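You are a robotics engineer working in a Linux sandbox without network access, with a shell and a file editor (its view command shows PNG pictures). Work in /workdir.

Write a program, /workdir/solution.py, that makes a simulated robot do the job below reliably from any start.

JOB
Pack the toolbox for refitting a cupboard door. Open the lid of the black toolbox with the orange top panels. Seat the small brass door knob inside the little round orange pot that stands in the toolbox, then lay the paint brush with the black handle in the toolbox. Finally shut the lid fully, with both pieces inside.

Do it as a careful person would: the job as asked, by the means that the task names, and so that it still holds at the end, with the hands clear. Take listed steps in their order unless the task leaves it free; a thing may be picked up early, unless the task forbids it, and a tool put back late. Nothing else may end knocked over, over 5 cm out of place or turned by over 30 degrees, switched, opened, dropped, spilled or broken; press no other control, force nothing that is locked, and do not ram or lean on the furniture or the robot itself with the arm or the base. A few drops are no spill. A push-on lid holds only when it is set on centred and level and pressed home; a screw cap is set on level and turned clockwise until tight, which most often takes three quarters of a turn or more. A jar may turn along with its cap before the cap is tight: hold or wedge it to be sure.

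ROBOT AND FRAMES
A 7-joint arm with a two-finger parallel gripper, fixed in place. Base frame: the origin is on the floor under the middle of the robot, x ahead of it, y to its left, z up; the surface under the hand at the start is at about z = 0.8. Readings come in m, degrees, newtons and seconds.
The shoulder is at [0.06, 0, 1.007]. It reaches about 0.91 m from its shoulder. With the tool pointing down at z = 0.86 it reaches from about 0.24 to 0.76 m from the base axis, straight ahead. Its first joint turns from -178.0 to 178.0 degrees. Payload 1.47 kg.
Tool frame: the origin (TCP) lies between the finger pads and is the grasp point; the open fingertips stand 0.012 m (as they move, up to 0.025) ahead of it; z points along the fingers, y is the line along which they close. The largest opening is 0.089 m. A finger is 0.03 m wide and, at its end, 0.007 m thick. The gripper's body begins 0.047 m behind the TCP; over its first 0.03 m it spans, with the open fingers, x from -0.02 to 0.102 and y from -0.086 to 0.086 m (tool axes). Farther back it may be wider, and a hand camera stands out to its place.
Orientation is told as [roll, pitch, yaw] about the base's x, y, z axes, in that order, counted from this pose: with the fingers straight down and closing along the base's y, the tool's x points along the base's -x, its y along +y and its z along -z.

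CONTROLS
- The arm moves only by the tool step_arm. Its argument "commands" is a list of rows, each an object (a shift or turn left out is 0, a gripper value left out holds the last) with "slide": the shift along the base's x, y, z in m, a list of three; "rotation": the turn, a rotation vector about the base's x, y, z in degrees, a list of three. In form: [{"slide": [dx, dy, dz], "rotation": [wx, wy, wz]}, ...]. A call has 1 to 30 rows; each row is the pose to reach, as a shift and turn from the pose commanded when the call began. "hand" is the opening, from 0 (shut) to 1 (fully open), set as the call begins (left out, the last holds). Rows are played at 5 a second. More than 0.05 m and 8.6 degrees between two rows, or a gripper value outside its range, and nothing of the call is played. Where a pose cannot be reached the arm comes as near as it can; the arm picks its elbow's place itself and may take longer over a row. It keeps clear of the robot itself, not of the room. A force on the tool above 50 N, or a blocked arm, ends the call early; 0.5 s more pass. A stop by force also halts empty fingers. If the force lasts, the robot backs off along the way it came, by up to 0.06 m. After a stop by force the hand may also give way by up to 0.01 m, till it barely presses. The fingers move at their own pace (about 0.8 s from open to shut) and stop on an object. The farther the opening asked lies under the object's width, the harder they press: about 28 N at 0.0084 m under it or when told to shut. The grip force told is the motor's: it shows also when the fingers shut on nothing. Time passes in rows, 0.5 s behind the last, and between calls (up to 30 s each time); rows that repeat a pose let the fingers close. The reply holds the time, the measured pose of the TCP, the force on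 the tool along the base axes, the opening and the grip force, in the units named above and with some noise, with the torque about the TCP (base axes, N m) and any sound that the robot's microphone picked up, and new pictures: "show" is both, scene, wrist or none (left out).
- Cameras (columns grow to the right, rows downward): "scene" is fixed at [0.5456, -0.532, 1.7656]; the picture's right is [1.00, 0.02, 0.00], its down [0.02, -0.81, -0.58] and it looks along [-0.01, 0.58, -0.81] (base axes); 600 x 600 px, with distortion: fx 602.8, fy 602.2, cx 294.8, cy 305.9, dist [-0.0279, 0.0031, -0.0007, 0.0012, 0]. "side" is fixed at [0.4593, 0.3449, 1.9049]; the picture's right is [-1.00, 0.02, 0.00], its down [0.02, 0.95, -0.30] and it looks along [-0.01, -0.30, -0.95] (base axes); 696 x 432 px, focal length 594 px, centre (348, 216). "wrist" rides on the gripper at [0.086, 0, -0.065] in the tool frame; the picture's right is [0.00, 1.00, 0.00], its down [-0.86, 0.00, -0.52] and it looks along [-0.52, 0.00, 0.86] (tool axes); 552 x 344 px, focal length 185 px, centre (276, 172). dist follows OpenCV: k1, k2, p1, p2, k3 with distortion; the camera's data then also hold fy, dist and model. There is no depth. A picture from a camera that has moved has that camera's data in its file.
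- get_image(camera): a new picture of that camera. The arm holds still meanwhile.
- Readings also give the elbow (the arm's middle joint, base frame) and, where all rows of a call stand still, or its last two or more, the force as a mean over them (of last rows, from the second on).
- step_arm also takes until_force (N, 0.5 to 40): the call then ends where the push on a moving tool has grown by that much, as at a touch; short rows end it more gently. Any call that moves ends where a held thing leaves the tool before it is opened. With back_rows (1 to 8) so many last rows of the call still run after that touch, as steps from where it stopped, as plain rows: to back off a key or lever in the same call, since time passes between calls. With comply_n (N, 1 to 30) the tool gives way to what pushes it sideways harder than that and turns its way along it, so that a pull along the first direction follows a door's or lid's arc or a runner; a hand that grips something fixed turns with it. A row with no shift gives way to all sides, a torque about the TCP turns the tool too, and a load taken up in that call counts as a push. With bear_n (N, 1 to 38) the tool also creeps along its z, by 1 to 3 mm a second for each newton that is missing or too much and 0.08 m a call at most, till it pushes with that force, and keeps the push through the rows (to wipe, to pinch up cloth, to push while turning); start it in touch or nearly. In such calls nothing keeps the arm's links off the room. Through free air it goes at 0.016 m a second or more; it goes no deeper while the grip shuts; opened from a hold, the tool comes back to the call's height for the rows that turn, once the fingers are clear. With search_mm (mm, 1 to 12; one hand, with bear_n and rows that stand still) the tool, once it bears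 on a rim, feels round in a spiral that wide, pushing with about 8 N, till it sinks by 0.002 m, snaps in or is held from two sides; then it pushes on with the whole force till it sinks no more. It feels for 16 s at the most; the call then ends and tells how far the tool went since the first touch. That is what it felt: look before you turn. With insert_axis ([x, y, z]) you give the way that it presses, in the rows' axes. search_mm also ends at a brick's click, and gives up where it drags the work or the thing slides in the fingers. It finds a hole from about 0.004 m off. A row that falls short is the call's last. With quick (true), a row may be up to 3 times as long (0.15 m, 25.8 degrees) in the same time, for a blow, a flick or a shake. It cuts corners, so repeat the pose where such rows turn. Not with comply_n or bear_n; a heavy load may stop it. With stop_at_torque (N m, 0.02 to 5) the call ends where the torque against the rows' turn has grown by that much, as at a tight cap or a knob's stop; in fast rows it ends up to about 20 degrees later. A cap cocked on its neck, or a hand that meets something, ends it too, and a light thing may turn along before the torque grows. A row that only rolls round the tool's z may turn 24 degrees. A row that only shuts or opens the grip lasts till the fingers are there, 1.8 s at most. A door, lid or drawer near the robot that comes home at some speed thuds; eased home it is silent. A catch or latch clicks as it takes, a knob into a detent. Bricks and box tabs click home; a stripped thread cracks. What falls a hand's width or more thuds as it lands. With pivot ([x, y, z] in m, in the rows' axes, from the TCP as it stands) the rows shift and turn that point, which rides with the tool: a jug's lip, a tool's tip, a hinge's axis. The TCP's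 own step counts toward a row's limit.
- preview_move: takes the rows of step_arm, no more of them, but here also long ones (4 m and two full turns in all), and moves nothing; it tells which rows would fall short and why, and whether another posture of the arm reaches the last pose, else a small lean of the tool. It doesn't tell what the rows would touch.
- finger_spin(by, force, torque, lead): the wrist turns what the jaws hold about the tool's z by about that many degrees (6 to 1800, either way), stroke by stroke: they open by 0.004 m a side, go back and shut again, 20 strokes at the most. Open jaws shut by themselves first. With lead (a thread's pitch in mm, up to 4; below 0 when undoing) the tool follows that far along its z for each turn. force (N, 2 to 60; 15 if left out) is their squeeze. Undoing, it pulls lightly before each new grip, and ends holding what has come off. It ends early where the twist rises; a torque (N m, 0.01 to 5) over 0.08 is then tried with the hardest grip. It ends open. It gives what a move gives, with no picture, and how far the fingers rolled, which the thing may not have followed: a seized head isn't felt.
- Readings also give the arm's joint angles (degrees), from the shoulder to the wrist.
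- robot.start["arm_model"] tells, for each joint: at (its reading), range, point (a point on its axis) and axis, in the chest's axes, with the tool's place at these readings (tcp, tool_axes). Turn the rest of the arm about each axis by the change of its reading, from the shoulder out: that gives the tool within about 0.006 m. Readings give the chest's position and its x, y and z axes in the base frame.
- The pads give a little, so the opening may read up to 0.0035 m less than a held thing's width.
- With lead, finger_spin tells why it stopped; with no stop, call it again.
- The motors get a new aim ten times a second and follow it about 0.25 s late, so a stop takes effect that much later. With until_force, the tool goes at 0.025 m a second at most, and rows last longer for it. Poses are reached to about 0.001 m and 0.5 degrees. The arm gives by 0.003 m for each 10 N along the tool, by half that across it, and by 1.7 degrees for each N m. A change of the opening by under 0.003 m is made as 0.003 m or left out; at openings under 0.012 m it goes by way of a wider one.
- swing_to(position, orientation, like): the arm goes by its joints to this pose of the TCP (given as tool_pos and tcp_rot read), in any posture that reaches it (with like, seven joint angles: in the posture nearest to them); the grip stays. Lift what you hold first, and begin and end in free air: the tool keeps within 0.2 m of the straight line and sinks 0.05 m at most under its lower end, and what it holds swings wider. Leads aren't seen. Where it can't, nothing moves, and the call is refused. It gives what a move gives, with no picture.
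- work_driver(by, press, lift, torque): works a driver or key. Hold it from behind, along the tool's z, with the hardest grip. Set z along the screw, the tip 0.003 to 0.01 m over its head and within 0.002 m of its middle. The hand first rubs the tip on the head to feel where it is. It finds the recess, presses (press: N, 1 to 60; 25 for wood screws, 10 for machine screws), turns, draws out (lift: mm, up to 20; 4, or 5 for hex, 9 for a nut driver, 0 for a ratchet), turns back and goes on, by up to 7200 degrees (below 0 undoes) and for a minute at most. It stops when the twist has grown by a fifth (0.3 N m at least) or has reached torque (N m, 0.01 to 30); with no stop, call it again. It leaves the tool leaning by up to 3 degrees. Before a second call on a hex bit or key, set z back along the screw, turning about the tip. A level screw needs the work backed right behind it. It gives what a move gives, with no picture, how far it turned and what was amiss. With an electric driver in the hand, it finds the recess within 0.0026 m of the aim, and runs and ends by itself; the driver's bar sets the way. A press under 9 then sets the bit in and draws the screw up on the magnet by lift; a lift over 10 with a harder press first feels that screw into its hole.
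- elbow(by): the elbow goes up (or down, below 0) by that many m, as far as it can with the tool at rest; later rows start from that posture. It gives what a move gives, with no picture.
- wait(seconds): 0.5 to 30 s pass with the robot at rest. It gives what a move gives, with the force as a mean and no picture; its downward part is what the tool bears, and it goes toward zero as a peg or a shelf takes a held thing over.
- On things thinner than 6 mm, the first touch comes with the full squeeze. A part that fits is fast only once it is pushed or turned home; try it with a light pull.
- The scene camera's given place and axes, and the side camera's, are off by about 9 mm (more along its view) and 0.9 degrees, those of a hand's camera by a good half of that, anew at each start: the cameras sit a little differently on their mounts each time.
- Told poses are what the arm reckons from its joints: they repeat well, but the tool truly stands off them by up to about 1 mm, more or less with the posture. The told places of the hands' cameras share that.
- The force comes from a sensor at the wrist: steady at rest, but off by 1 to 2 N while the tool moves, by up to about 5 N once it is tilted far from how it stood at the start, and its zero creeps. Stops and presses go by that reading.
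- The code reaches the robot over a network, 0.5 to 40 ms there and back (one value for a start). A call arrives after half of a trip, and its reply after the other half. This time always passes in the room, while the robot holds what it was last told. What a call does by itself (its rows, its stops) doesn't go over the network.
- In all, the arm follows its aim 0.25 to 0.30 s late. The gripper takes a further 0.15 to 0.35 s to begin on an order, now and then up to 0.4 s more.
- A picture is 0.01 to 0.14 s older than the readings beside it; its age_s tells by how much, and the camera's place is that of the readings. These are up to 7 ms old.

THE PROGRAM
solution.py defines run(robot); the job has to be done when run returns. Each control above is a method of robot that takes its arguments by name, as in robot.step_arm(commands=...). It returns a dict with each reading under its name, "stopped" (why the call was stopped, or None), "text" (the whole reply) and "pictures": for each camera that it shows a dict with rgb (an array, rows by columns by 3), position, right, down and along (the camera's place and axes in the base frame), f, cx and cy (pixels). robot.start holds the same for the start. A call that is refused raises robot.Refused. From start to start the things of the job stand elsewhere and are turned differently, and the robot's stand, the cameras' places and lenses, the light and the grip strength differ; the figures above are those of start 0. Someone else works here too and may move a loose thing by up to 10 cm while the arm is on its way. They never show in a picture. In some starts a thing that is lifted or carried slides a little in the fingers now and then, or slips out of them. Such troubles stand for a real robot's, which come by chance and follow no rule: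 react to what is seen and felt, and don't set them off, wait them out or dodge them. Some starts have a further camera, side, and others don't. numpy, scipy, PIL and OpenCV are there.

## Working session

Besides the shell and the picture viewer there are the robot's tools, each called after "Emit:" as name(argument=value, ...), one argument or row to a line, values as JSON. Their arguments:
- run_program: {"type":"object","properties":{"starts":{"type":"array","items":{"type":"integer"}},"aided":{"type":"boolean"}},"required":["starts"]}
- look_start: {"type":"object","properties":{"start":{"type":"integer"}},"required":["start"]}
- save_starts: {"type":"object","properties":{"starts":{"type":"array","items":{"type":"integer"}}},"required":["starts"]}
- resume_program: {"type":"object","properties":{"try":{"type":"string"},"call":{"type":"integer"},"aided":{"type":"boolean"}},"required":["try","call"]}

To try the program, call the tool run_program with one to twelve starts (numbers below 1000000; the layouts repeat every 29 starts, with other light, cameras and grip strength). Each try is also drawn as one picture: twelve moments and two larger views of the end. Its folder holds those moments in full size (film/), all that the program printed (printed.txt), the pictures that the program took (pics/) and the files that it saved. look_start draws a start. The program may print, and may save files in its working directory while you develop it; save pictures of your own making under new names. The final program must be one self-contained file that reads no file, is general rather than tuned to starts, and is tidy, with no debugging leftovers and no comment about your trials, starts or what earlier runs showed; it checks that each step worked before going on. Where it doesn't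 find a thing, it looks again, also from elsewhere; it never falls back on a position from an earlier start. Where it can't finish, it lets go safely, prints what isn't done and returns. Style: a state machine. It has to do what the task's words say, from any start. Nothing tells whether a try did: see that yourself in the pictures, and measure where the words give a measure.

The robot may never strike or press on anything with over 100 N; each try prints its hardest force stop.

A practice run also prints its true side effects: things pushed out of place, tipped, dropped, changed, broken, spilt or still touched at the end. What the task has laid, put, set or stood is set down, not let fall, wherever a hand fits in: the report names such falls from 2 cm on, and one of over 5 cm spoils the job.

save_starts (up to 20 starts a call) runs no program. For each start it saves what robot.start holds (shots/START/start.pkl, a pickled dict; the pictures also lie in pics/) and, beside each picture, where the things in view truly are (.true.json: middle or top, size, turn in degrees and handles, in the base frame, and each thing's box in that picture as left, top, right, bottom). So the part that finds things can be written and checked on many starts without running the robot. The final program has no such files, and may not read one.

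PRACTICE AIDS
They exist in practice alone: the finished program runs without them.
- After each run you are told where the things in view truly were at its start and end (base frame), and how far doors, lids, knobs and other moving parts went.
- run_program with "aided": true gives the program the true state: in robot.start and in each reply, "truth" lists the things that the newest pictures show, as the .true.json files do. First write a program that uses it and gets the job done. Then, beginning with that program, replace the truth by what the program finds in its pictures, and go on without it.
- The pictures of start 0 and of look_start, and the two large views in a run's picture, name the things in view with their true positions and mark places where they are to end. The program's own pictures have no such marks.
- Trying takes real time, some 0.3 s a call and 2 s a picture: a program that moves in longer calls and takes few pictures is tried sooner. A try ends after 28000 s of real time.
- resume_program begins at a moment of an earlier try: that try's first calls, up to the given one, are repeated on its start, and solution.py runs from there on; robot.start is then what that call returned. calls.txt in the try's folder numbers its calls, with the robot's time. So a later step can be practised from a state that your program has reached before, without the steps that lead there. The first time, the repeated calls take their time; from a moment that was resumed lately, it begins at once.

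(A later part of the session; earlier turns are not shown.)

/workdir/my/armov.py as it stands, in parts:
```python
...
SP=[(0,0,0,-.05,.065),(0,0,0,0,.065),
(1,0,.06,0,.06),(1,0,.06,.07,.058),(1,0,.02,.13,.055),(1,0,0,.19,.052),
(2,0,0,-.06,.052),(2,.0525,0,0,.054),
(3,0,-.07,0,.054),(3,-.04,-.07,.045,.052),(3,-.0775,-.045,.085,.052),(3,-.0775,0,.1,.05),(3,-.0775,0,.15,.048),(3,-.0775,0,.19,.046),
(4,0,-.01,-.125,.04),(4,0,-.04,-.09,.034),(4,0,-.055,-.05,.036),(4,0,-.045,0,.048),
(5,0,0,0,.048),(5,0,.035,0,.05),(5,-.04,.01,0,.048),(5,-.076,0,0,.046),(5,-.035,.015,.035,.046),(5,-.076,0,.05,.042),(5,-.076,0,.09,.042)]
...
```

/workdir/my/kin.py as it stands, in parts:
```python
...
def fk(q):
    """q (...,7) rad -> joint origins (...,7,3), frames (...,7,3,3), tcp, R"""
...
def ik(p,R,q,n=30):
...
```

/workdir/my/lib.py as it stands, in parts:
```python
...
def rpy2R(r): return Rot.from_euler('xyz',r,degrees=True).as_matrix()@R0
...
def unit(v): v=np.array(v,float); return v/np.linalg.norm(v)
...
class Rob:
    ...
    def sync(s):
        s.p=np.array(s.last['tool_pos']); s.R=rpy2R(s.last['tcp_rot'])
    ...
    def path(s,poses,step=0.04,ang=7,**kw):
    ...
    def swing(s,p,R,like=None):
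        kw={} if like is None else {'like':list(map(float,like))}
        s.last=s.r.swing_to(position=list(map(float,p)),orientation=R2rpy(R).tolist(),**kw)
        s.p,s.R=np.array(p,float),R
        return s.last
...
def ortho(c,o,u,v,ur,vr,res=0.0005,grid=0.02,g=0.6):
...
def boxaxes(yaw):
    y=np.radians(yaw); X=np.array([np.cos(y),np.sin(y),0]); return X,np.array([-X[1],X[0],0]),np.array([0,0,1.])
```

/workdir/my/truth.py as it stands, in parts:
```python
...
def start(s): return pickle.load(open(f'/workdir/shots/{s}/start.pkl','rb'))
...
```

View /workdir/my/v2.png

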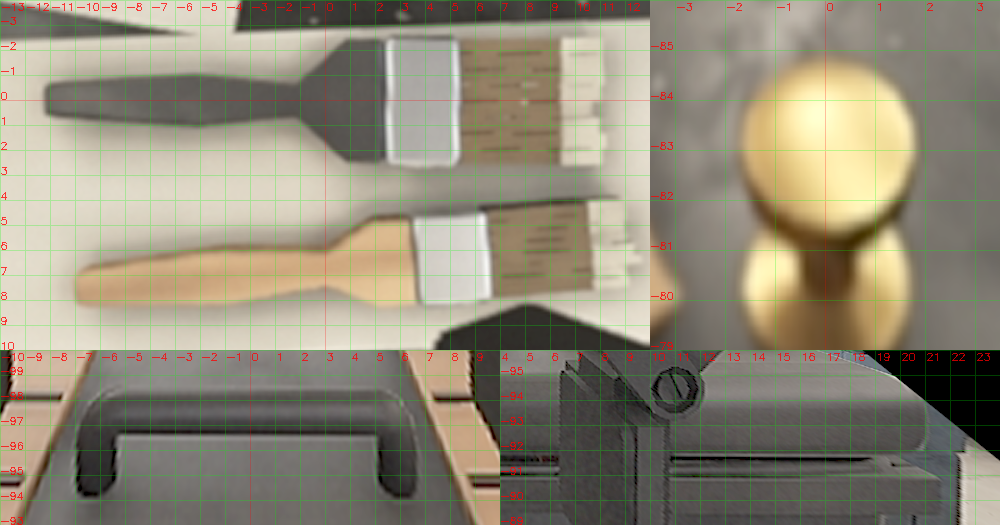

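View /workdir/my/v.png

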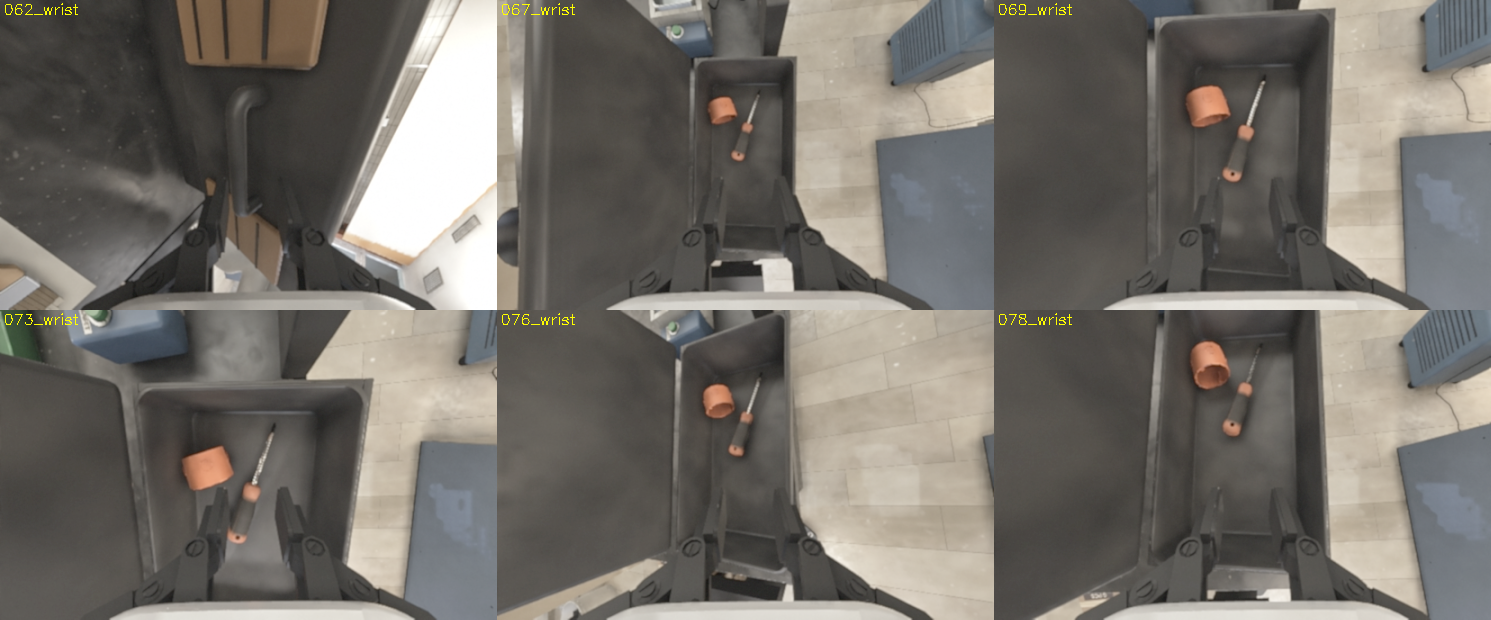

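```bash
cd /workdir/my && python3 -c "
from lib import *
x,C=pickle.load(open('c60.pkl','rb')); X,Y,Z=boxaxes(-5); o=np.array([.5505,-.108,0])
a=ortho(C[15],o+Z*.806,X,Y,(-.24,.24),(-.13,.13),res=0.0006,g=0.5)
b=ortho(C[15],o+Z*.915,X,Y,(-.24,.24),(-.13,.13),res=0.0006,g=0.5)
cv2.imwrite('v.png',np.hstack([a,b]))
import re
L=[l for l in open('../runs/005_start2/printed.txt') if re.match(r'(grip|\d+) t',l)]
def g(l,k): return np.array(eval(re.search(' '+k+r' (\[.*?\])',l).group(1)))
q=np.radians(g(L[0],'q'))
for i,l in enumerate(L[1:]):
    q,e=kin.ik(g(l,'p'),rpy2R(g(l,'r')),q,10)
    if i%4==0: print(np.round(np.degrees(q)-g(l,'q'),1))
print(np.abs(np.array([kin.fk(np.radians(g(l,'q')))[2]-g(l,'p') for l in L])).max(0))
"; sed -n 1,12p ../runs/010_start60/calls.txt
```

```text
[-0.1  0.   0.  -0.   0.   0.1 -0.1]
[-0.3 -0.   0.3  0.  -0.   0.1  0. ]
[-0.5  0.   0.6 -0.  -0.  -0.1 -0. ]
[-0.9  0.   1.1  0.  -0.2  0.2  0.2]
[-1.3  0.2  1.6 -0.1 -0.4  0.4  0.3]
[-1.3  0.3  2.2 -0.1 -0.9  0.7  0.4]
[0.0004 0.0007 0.0007]
1 1.6 s swing_to
2 3.1 s swing_to
3 4.6 s swing_to
4 6.0 s swing_to
5 6.1 s get_image
6 7.4 s swing_to
7 7.4 s get_image
8 7.4 s get_image
9 9.1 s swing_to
10 10.7 s swing_to
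11 10.7 s get_image
12 12.4 s swing_to
```

View /workdir/my/v.png

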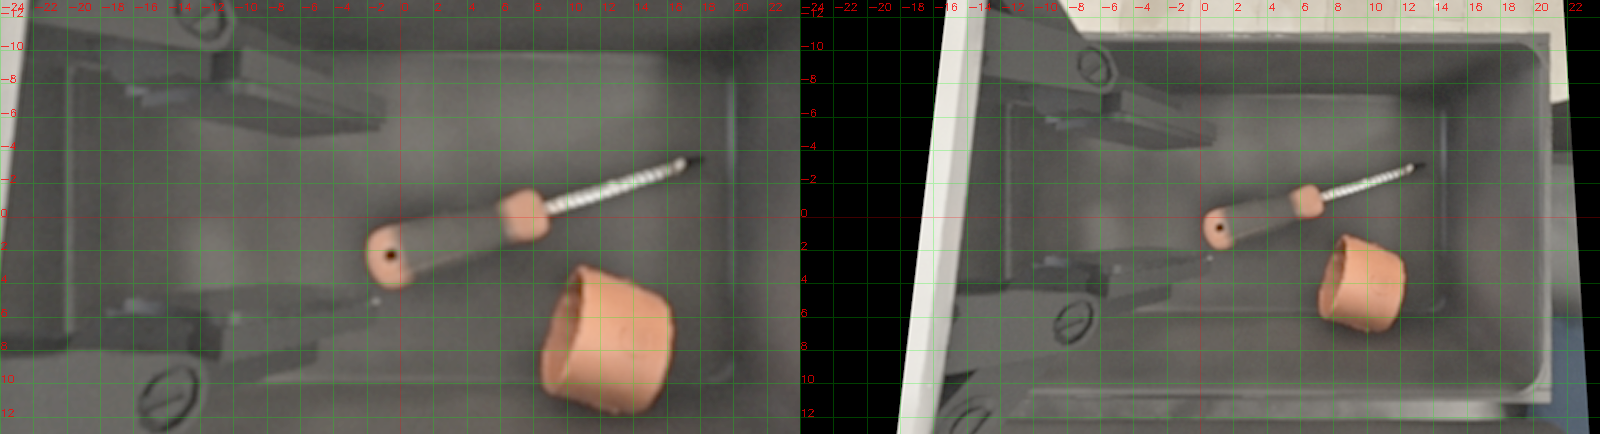

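```bash
cd /workdir/my && python3 -c "
from lib import *; from truth import *
ims=[]
for s in (2,9,14,22):
    c=start(s)['pictures']['scene']; ims.append(ortho(c,np.array([0,0,.74]),np.array([1.,0,0]),np.array([0,-1.,0]),(-.25,.25),(-.25,.2),res=0.0014,grid=0.05))
cv2.imwrite('v.png',np.hstack(ims))
"; cd ..; cat > solution.py <<'E'
import sys,os,json
sys.path.insert(0,'/workdir/my')
from lib import *
def run(robot):
    b=Rob(robot); rng=np.random.default_rng(1); out=[]
    n=0
    while n<150:
        q0=np.array(b.last['joint angles']); q=q0+rng.uniform(-1,1,7)*40
        if (q<[-110,-70,-100,15,-150,-60,-170]).any() or (q>[110,70,100,165,150,160,170]).any(): continue
        P,F,p,R=kin.fk(np.radians(np.linspace(q0,q,6)))
        if p[:,2].min()<1.15 or P[:,3:,2].min()<1.12: continue
        n+=1; t=b.last['t']
        try: b.swing(p[-1],R[-1],q); out.append((q0,q,b.last['joint angles'],b.last['t']-t,b.last['stopped']))
        except robot.Refused as e: out.append((q0,q,None,0,str(e)))
    pickle.dump(out,open('/workdir/my/sw.pkl','wb'))
E
```

```text
(no output)
```

Emit:
run_program(
  starts=[17],
)

```text
start 17: the program ran to its end; ended at 235 s after 150 calls; force stops 0; side effects: none; picture: runs/011_start17/film.png
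truly, at the start (base frame, m): toolbox lid middle [0.495, 0.003, 0.935], turned to -0.0 degrees (shut 0.0, open 105.0); cupboard knob middle [0.814, 0.458, 0.817], turned 165.0 degrees; paint brush middle [0.459, 0.345, 0.808], turned -178.0 degrees; toolbox middle [0.495, 0.003, 0.857], turned -97.0 degrees
truly, at the end (base frame, m): toolbox lid middle [0.495, 0.003, 0.935], turned to -0.0 degrees (shut 0.0, open 105.0); cupboard knob middle [0.814, 0.458, 0.817], turned 165.0 degrees; paint brush middle [0.459, 0.345, 0.808], turned -178.0 degrees; toolbox middle [0.495, 0.003, 0.857], turned -97.0 degrees
truly, parts that move: toolbox lid turns from 0 (shut) to 105 (open) degrees: -0 at the start, -0 to -0 on the way, -0 at the end; ultrasonic bath start button slides from 0 (shut) to 4 (open) mm: -0 at the start, -0 to -0 on the way, -0 at the end
```

View /workdir/my/v.png

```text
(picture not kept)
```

```bash
cd /workdir/my && python3 -c "
from lib import *
np.set_printoptions(precision=1)
O=pickle.load(open('sw.pkl','rb')); E=[]
for q0,q,r,dt,s in O:
    if r is None:
        P,F,p,R=kin.fk(np.radians(q)); print('REF',q,(P[3]*100),p*100,s[:25])
    else:
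        d=np.array(r)-q; E.append(abs(d).max())
        if E[-1]>7 or s: print(q,d,round(dt,1),s)
print(np.percentile(E,[25,50,75,90,100]))
" | head -50
```

```text
REF [  91.8  -11.4   56.5   32.8  -37.9  108.3 -154.4] [  1.7  -3.1 130. ] [-14.4  20.8 156.8] it found no way there; no
REF [  -2.9  -29.1   24.2   32.1  -76.    64.3 -124.9] [ -4.    2.7 128.6] [ -0.1  -4.1 183.1] it found no way there; no
REF [  88.4   27.    76.3   57.3  -41.3   64.2 -127.6] [  1.3  14.6 126.2] [-40.6  46.7 135.7] it found no way there; no
REF [  50.7  -21.7   60.3   93.3  -43.2   92.5 -167.5] [ -2.8  -3.6 128.9] [  0.2  41.7 129.8] it found no way there; no
REF [  58.9   41.5   71.2   44.6   -5.1   34.7 -167.2] [ 12.4  20.3 121.5] [ -1.1  73.1 143.7] it found no way there; no
REF [  77.9  -27.1   37.    58.8  -29.8   85.4 -131.1] [  0.9  -8.7 128.7] [ -9.   26.7 158.3] it found no way there; no
REF [  15.7  -38.5   50.6   98.2  -21.9  111.  -127.2] [-10.2  -0.3 125.7] [ 17.5  25.1 126. ] it found no way there; no
REF [  82.2  -23.3   46.3   60.9   -6.9   68.8 -124.5] [  1.1  -7.7 129. ] [-29.2  24.6 155.9] it found no way there; no
[  91.    24.1   62.3   21.3  -52.3   65.7 -145.4] [-1.2 -1.9 -6.9  2.6  8.  -2.  -0.2] 2.2 None
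REF [  56.2    3.9   61.5   48.3  -62.9   46.4 -119.6] [  4.7   6.3 129.8] [ -3.   50.1 166.9] it found no way there; no
[  69.9   22.    78.3   33.8  -86.7   47.1 -158.4] [ 4.1 -0.8 -7.9 -2.   5.  -0.9 -1.2] 3.3 None
REF [  99.    -2.7   20.    61.7 -122.8   41.8  -97.2] [  3.7   3.2 130.2] [ -9.5  44.6 171.6] it found no way there; no
REF [  83.1   11.9   40.8   38.2 -149.    70.1 -123.3] [  3.8  10.3 128.6] [  7.9  36.  179.1] it found no way there; no
REF [  -9.3   31.   -37.2   28.1 -117.2  100.3 -105.1] [ 23.9  -6.1 123.6] [ 31.  -26.  166.6] it found no way there; no
REF [ -36.3    8.6  -85.5   99.9 -116.5  119.  -113.8] [  6.8  -7.1 129.6] [-27.4 -23.5 146.2] it found no way there; no
[ 101.7  -67.8  -21.7  117.9  -44.9   86.1 -161.5] [ -95.2   47.7   24.3  -32.1 -107.9 -165.   120.7] 5.4 None
[  32.7    0.9  -94.1   49.9 -127.9  -39.6   -9.8] [-14.    1.3  11.8  -0.8   2.1  -0.8   0.2] 1.5 None
[ -26.9   27.1  -29.8   21.8 -100.8   53.2   -7.5] [ 2.5 -0.1 -7.6  1.3  4.6 -1.3  0.9] 2.2 None
[ -13.6    4.9  -18.8   23.  -104.8   97.7  -95.3] [-2.5 -3.3  8.2  5.7 -5.3  2.1  1.9] 1.5 None
REF [ 39.6  -9.4  60.   35.8 -39.7  93.4 -30.4] [  1.4   2.1 130. ] [  8.2  34.3 160.7] it found no way there; no
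[  8.  -54.4  36.   28.2 -87.   38.  -33.7] [-1.7 -0.7 -5.6 -0.3  7.3 -1.6 -0.6] 1.4 None
REF [ -0.6 -26.5  11.5  55.1 -85.4  78.4 -55.9] [ -2.4   1.1 129.2] [ 18.  -14.3 174.7] it found no way there; no
[  63.4   -0.3  -20.9   17.6 -113.1   32.1  -17. ] [-26.1   1.4  25.6  -2.6   2.3  -0.5  -1.9] 1.5 None
[ 27.3  40.1  47.3  65.5 -72.7 -54.8 -28.5] [  54.3   14.5 -130.4   -9.9   70.6  -26.2   45.5] 4.0 None
[ 41.8   1.3 -71.9  72.1  38.9 -33.2  13.3] [-8.6 -0.4  9.5 -0.3  0.4 -0.  -1.3] 2.3 None
[101.1 -64.4  -7.9 128.1  71.2  -5.5 -19. ] [ -49.3   23.5  -11.9  -10.5 -149.   -47.6  166. ] 3.2 None
[ 87.  -68.6  11.2 102.9 -58.  -25.7 155.4] [  56.7   34.1   35.8   -8.5  119.2  -22.5 -174.8] 4.8 None
REF [ 88.6  12.4  76.5  66.   54.  -35.1  -5. ] [  1.1   7.6 129.1] [-30.9  40.9 161.2] it found no way there; no
[ 83.8 -23.7  66.8  46.2  12.3 -24.5 -31.9] [-1.8 -1.8 -5.8  0.4 -2.1  0.5  9.5] 1.5 None
REF [104.9 -25.7  29.7  96.5 -11.2   3.  -29.1] [  5.7  -9.  129.1] [-35.5  25.3 158. ] it found no way there; no
REF [ 14.8 -18.8  59.8  63.  -88.9  -7.5  12.2] [ -1.8   2.6 129.3] [-10.6  48.7 165.5] it found no way there; no
[ 16.3 -53.6  34.1  20.9 -89.5 -53.6  78.9] [ 1.1  0.9  7.5 -0.4 -8.2  1.7  0.3] 1.5 None
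[ 20.8 -64.2  97.8  15.1 -90.7  19.8  51.6] [-2.1 -0.5 -3.8 -2.9  7.9 -0.7 -3.5] 1.5 None
REF [ -4.  -43.9  25.   50.9 -88.5 -49.8  85.2] [-10.7   3.4 125.1] [-20.4  38.  161.4] it found no way there; no
[ 58.5 -28.2  81.5  21.9 -86.4 -31.1  68.4] [ -0.3  -2.4 -13.    0.2  11.6  -2.5   1.6] 1.3 None
REF [ 33.1 -33.4  20.1 137.4  -7.2 -49.4  88.4] [ -5.   -5.  127.9] [ 23.   38.4 145.1] it found no way there; no
REF [ 99.2  -8.5  45.6  53.9 -19.   28.6  50.2] [  2.4  -1.3 130.2] [-33.6  21.  172.2] it found no way there; no
REF [ 86.5 -26.6   2.4  85.8 -19.3   6.4 -48.9] [  5.3  -8.4 129.2] [  4.   36.6 170.2] it found no way there; no
REF [  32.4   51.   -64.9   29.  -126.5   16.5   42.1] [ 29.    8.9 117.4] [ 81.9  18.5 145.3] it found no way there; no
[   9.   -58.4   -0.2   47.5 -124.1   -1.8   93.3] [ 51.2  13.6  42.5  17.4 -20.9  35.3 -58.6] 3.3 None
REF [  93.5  -34.6  -20.8  149.5 -145.8  127.3  139.9] [  8.6 -12.4 127.6] [ 32.6  17.8 138. ] it found no way there; no
[  1.5   2.7   4.6   8.  174.8]
```

```bash
cd /workdir/my && cat > sw.py <<'E'
from lib import *
from armov import SP
np.set_printoptions(precision=0)
HS=[(0,0,-.13,.05),(0,0,-.08,.05),(0,.05,-.055,.035),(0,-.05,-.055,.035),(0,.05,-.005,.02),(0,-.05,-.005,.02),(.087,0,-.082,.022),(-.04,0,-.1,.028)]
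def sph(q):
    P,F,t,R=kin.fk(np.radians(q))
    C=[P[...,l,:]+F[...,l,:,:]@np.array([x,y,z]) for l,x,y,z,r in SP]+[t+R@np.array(h[:3]) for h in HS]
    return np.stack(C,-2),t
rad=np.array([s[4] for s in SP]+[h[3] for h in HS]); lk=np.array([s[0] for s in SP]+[6]*len(HS))
O=pickle.load(open('sw.pkl','rb')); rows=[];D=[]
for q0,q,r,dt,s in O:
    C,t=sph(np.linspace(q0,q,15)); d=np.hypot(C[...,0]+.11,C[...,1]-.17)-rad-.025
    i=np.unravel_index(d.argmin(),d.shape)
    u=unit(t[-1]-t[0]); w=t-t[0]; dev=np.linalg.norm(w-np.clip(w@u,0,np.linalg.norm(w[-1]))[:,None]*u,axis=1).max(); sink=min(t[0,2],t[-1,2])-t[:,2].min()
    dd=np.linalg.norm(C[-1][:,None]-C[-1][None],axis=-1)-rad-rad[:,None]; self_=dd[lk>=6][:,lk<=3].min(); s2=dd[lk>=5][:,lk<=2].min()
    e=None if r is None else np.linalg.norm(sph(np.array(r))[0]-C[-1],axis=1).max()
    kind='REF' if r is None else 'JMP' if e>0.08 else 'ok'
    if kind=='ok': D.append(e)
    rows.append((kind,round(d.min()*100),round(d[-1].min()*100),round(C[i][2]*100),round(dev*100),round(sink*100),round(self_*100),round(s2*100),dt,q))
print('kind pole poleEnd z dev sink self self2')
for r in rows:
    if r[0]!='ok' and r[1]>0 or r[0]=='ok' and (r[1]<2 or r[4]>14 or r[5]>3 or r[6]<4): print(*r[:8],round(r[8],1),r[9])
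print(np.percentile(D,[50,75,90,100])*1000)
E
python3 sw.py
```

```text
kind pole poleEnd z dev sink self self2
REF 9 9 106 3 0 20 25 0 [  59.   41.   71.   45.   -5.   35. -167.]
REF 3 3 163 1 0 19 24 0 [  56.    4.   62.   48.  -63.   46. -120.]
ok -6 11 162 6 0 18 24 4.8 [ 109.   -8.   80.   50.  -70.   74. -170.]
ok -6 7 160 5 0 19 24 3.3 [  70.   22.   78.   34.  -87.   47. -158.]
REF 2 2 157 3 0 18 24 0 [  83.   12.   41.   38. -149.   70. -123.]
REF 10 13 101 4 0 15 24 0 [  -9.   31.  -37.   28. -117.  100. -105.]
REF 15 15 101 1 0 12 24 0 [ -36.    9.  -85.  100. -116.  119. -114.]
ok 10 10 128 6 0 3 13 2.3 [ -16.  -12.  -97.   99.  -35.  151. -145.]
ok 9 11 127 6 0 2 13 2.3 [  14.   12.  -60.   94.  -17.  147. -159.]
JMP 11 13 101 5 0 16 24 5.4 [ 102.  -68.  -22.  118.  -45.   86. -161.]
REF 7 9 169 3 0 17 24 0 [ -1. -26.  11.  55. -85.  78. -56.]
JMP 9 10 107 3 0 11 20 4.0 [ 27.  40.  47.  65. -73. -55. -28.]
JMP 11 13 101 7 0 18 25 3.2 [101. -64.  -8. 128.  71.  -5. -19.]
ok 1 2 139 1 0 18 25 1.4 [ 26. -52.  57.  91. -12.   1.  28.]
ok -1 -1 178 3 0 17 24 1.5 [ 84. -16.  14.  43. -73. -11.  11.]
ok -1 12 178 9 0 18 24 1.4 [ 96. -47.  30.  26. -49.  -6.  15.]
REF 10 10 101 8 0 19 24 0 [  32.   51.  -65.   29. -127.   17.   42.]
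JMP 6 7 175 15 0 18 24 3.3 [   9.  -58.   -0.   47. -124.   -2.   93.]
ok 10 10 101 1 0 3 12 1.3 [  51.  -30.  -29.  158. -134.  154.   64.]
REF 12 12 101 2 0 9 16 0 [  94.  -35.  -21.  149. -146.  127.  140.]
[ 5.  8. 14. 31.]
```

```bash
cd /workdir; cat > solution.py <<'E'
import sys,os,json
sys.path.insert(0,'/workdir/my')
from lib import *
def run(robot):
    b=Rob(robot); rng=np.random.default_rng(2); out=[]
    n=0
    while n<50:
        q0=np.array(b.last['joint angles']); q=rng.uniform([-60,-30,0,25,-110,0,-165],[60,50,0,140,110,140,165])
        k=int(np.abs(q-q0).max()/4)+1
        P,F,p,R=kin.fk(np.radians(np.linspace(q0,q,k+1)[1:]))
        if p[:,2].min()<1.13 or P[:,3:,2].min()<1.12 or p[:,2].max()>1.5 or np.hypot(p[:,0]-.06,p[:,1]).min()<0.28: continue
        n+=1; t=b.last['t']
        b.path(list(zip(p,R)),step=0.048,ang=8.4); q1=b.last['joint angles']; e=np.linalg.norm(np.array(b.last['tool_pos'])-p[-1]); st=b.last['stopped']; dt=b.last['t']-t; tx=b.last['text']
        if e>0.003: b.sync()
        q2=None
        if n%2: b.last=robot.elbow(by=0.1 if n%4==1 else -0.03); q2=b.last['joint angles']
        out.append((q0,q,q1,q2,e,st,dt,k,tx,b.last['text'],b.last['t']-t-dt))
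    pickle.dump(out,open('/workdir/my/st.pkl','wb'))
E
```

```text
(no output)
```

Emit:
run_program(
  starts=[17],
  aided=true,
)

```text
start 17: the simulator could not run this start; take another
```

```bash
cd /workdir/my && cat > st.py <<'E'
from lib import *
np.set_printoptions(precision=0)
O=pickle.load(open('st.pkl','rb'))
def el(q): return kin.fk(np.radians(q))[0][3]
for n,(q0,q,q1,q2,e,st,dt,k,tx,tx2,dt2) in enumerate(O[:34]):
    P,F,p,R=kin.fk(np.radians(np.linspace(q0,q,2*k+1)[1:])); m=np.radians(q0)
    for a,b in zip(p,R): m,_=kin.ik(a,b,m,3)
    m=np.degrees(m)
    print(n,np.array(q1),'emu %.0f deg %.0f mm'%(abs(m-q1).max(),1000*np.linalg.norm(el(m)-el(q1))),'drift %.0f'%(1000*np.linalg.norm(el(q)-el(q1))),'e %.0f dt %.1f'%(e*1000,dt-k*.2),st or '', '' if q2 is None else 'elb %s dz %.0f t %.1f'%(np.array(q2)[:3],1000*(el(q2)-el(q1))[2],dt2))
print(O[0][9][-300:])
E
python3 st.py
```

```text
Traceback (most recent call last):
  File "/workdir/my/st.py", line 3, in <module>
    O=pickle.load(open('st.pkl','rb'))
                  ~~~~^^^^^^^^^^^^^^^
FileNotFoundError: [Errno 2] No such file or directory: 'st.pkl'
```

```bash
cd /workdir; ls runs | tail -3; d=$(ls -d runs/* | tail -1); ls $d; tail -3 $d/calls.txt 2>/dev/null; head -8 solution.py
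```

```text
010_start60
011_start17
012_start17
pics
printed.txt
solution.py
import sys,os,json
sys.path.insert(0,'/workdir/my')
from lib import *
def run(robot):
    b=Rob(robot); rng=np.random.default_rng(2); out=[]
    n=0
    while n<50:
        q0=np.array(b.last['joint angles']); q=rng.uniform([-60,-30,0,25,-110,0,-165],[60,50,0,140,110,140,165])
```

Emit:
run_program(
  starts=[46],
  aided=true,
)

```text
start 46: the simulator could not run this start; take another
```

```bash
cd /workdir/my && python3 st.py
```

```text
Traceback (most recent call last):
  File "/workdir/my/st.py", line 3, in <module>
    O=pickle.load(open('st.pkl','rb'))
                  ~~~~^^^^^^^^^^^^^^^
FileNotFoundError: [Errno 2] No such file or directory: 'st.pkl'
```

```bash
ps aux --sort=-%cpu | head -15; free -m; ls /workdir /workdir/my /workdir/runs
```

```text
USER       PID %CPU %MEM    VSZ   RSS TTY      STAT START   TIME COMMAND
root         1  0.1  0.3  64820 12984 ?        S<Ll Dec28   1:44 /process_api --firecracker-init --addr 0.0.0.0:2024 --max-ws-buffer-size 32768 --block-local-connections --log-vsock-port 5002 --control-vsock-port 5001 --listen-vsock-port 2024 --tcp-readiness-only --auth-required
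root      2382  0.1  0.0      0     0 ?        I    16:04   0:00 [kdamond.0]
root        41  0.0  0.0      0     0 ?        S    Dec28   0:05 [kcompactd0]
root      2157  0.0  0.0      0     0 ?        I    00:26   0:02 [kworker/0:2-virtio_vsock]
root      2164  0.0  0.0      0     0 ?        I    00:26   0:01 [kworker/1:0-virtio_vsock]
root        15  0.0  0.0      0     0 ?        I    Dec28   0:01 [rcu_preempt]
root       664  0.0  0.0      0     0 ?        I    Dec28   0:00 [kworker/u8:3-events_unbound]
root        23  0.0  0.0      0     0 ?        S    Dec28   0:00 [migration/1]
root        18  0.0  0.0      0     0 ?        S    Dec28   0:00 [migration/0]
root        12  0.0  0.0      0     0 ?        I    Dec28   0:00 [kworker/u8:0-ext4-rsv-conversion]
agent      432  0.0  0.1   5764  4728 ?        Ss   Dec28   0:00 bash /dev/fd/3
root        37  0.0  0.0      0     0 ?        I    Dec28   0:00 [kworker/u8:2-ext4-rsv-conversion]
               total        used        free      shared  buff/cache   available
Mem:            3984         246        3802          13         117        3737
Swap:              0           0           0
/workdir:
my
pics
runs
shots
solution.py
start0

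/workdir/my:
__pycache__
armov.py
c60.pkl
fit0.py
inside.txt
kin.py
kin0.py
lib.py
m0.png
m1.png
m1.py
m2.png
sheet.py
st.py
sw.pkl
sw.py
truth.py
v.png
v2.png
x17.pkl

/workdir/runs:
003_start17
004_start5
005_start2
006_start0
006_start1
006_start10
006_start11
006_start12
006_start13
006_start14
006_start2
006_start4
006_start6
006_start8
006_start9
007_start14
008_start17
009_start17
010_start60
011_start17
012_start17
013_start46
```

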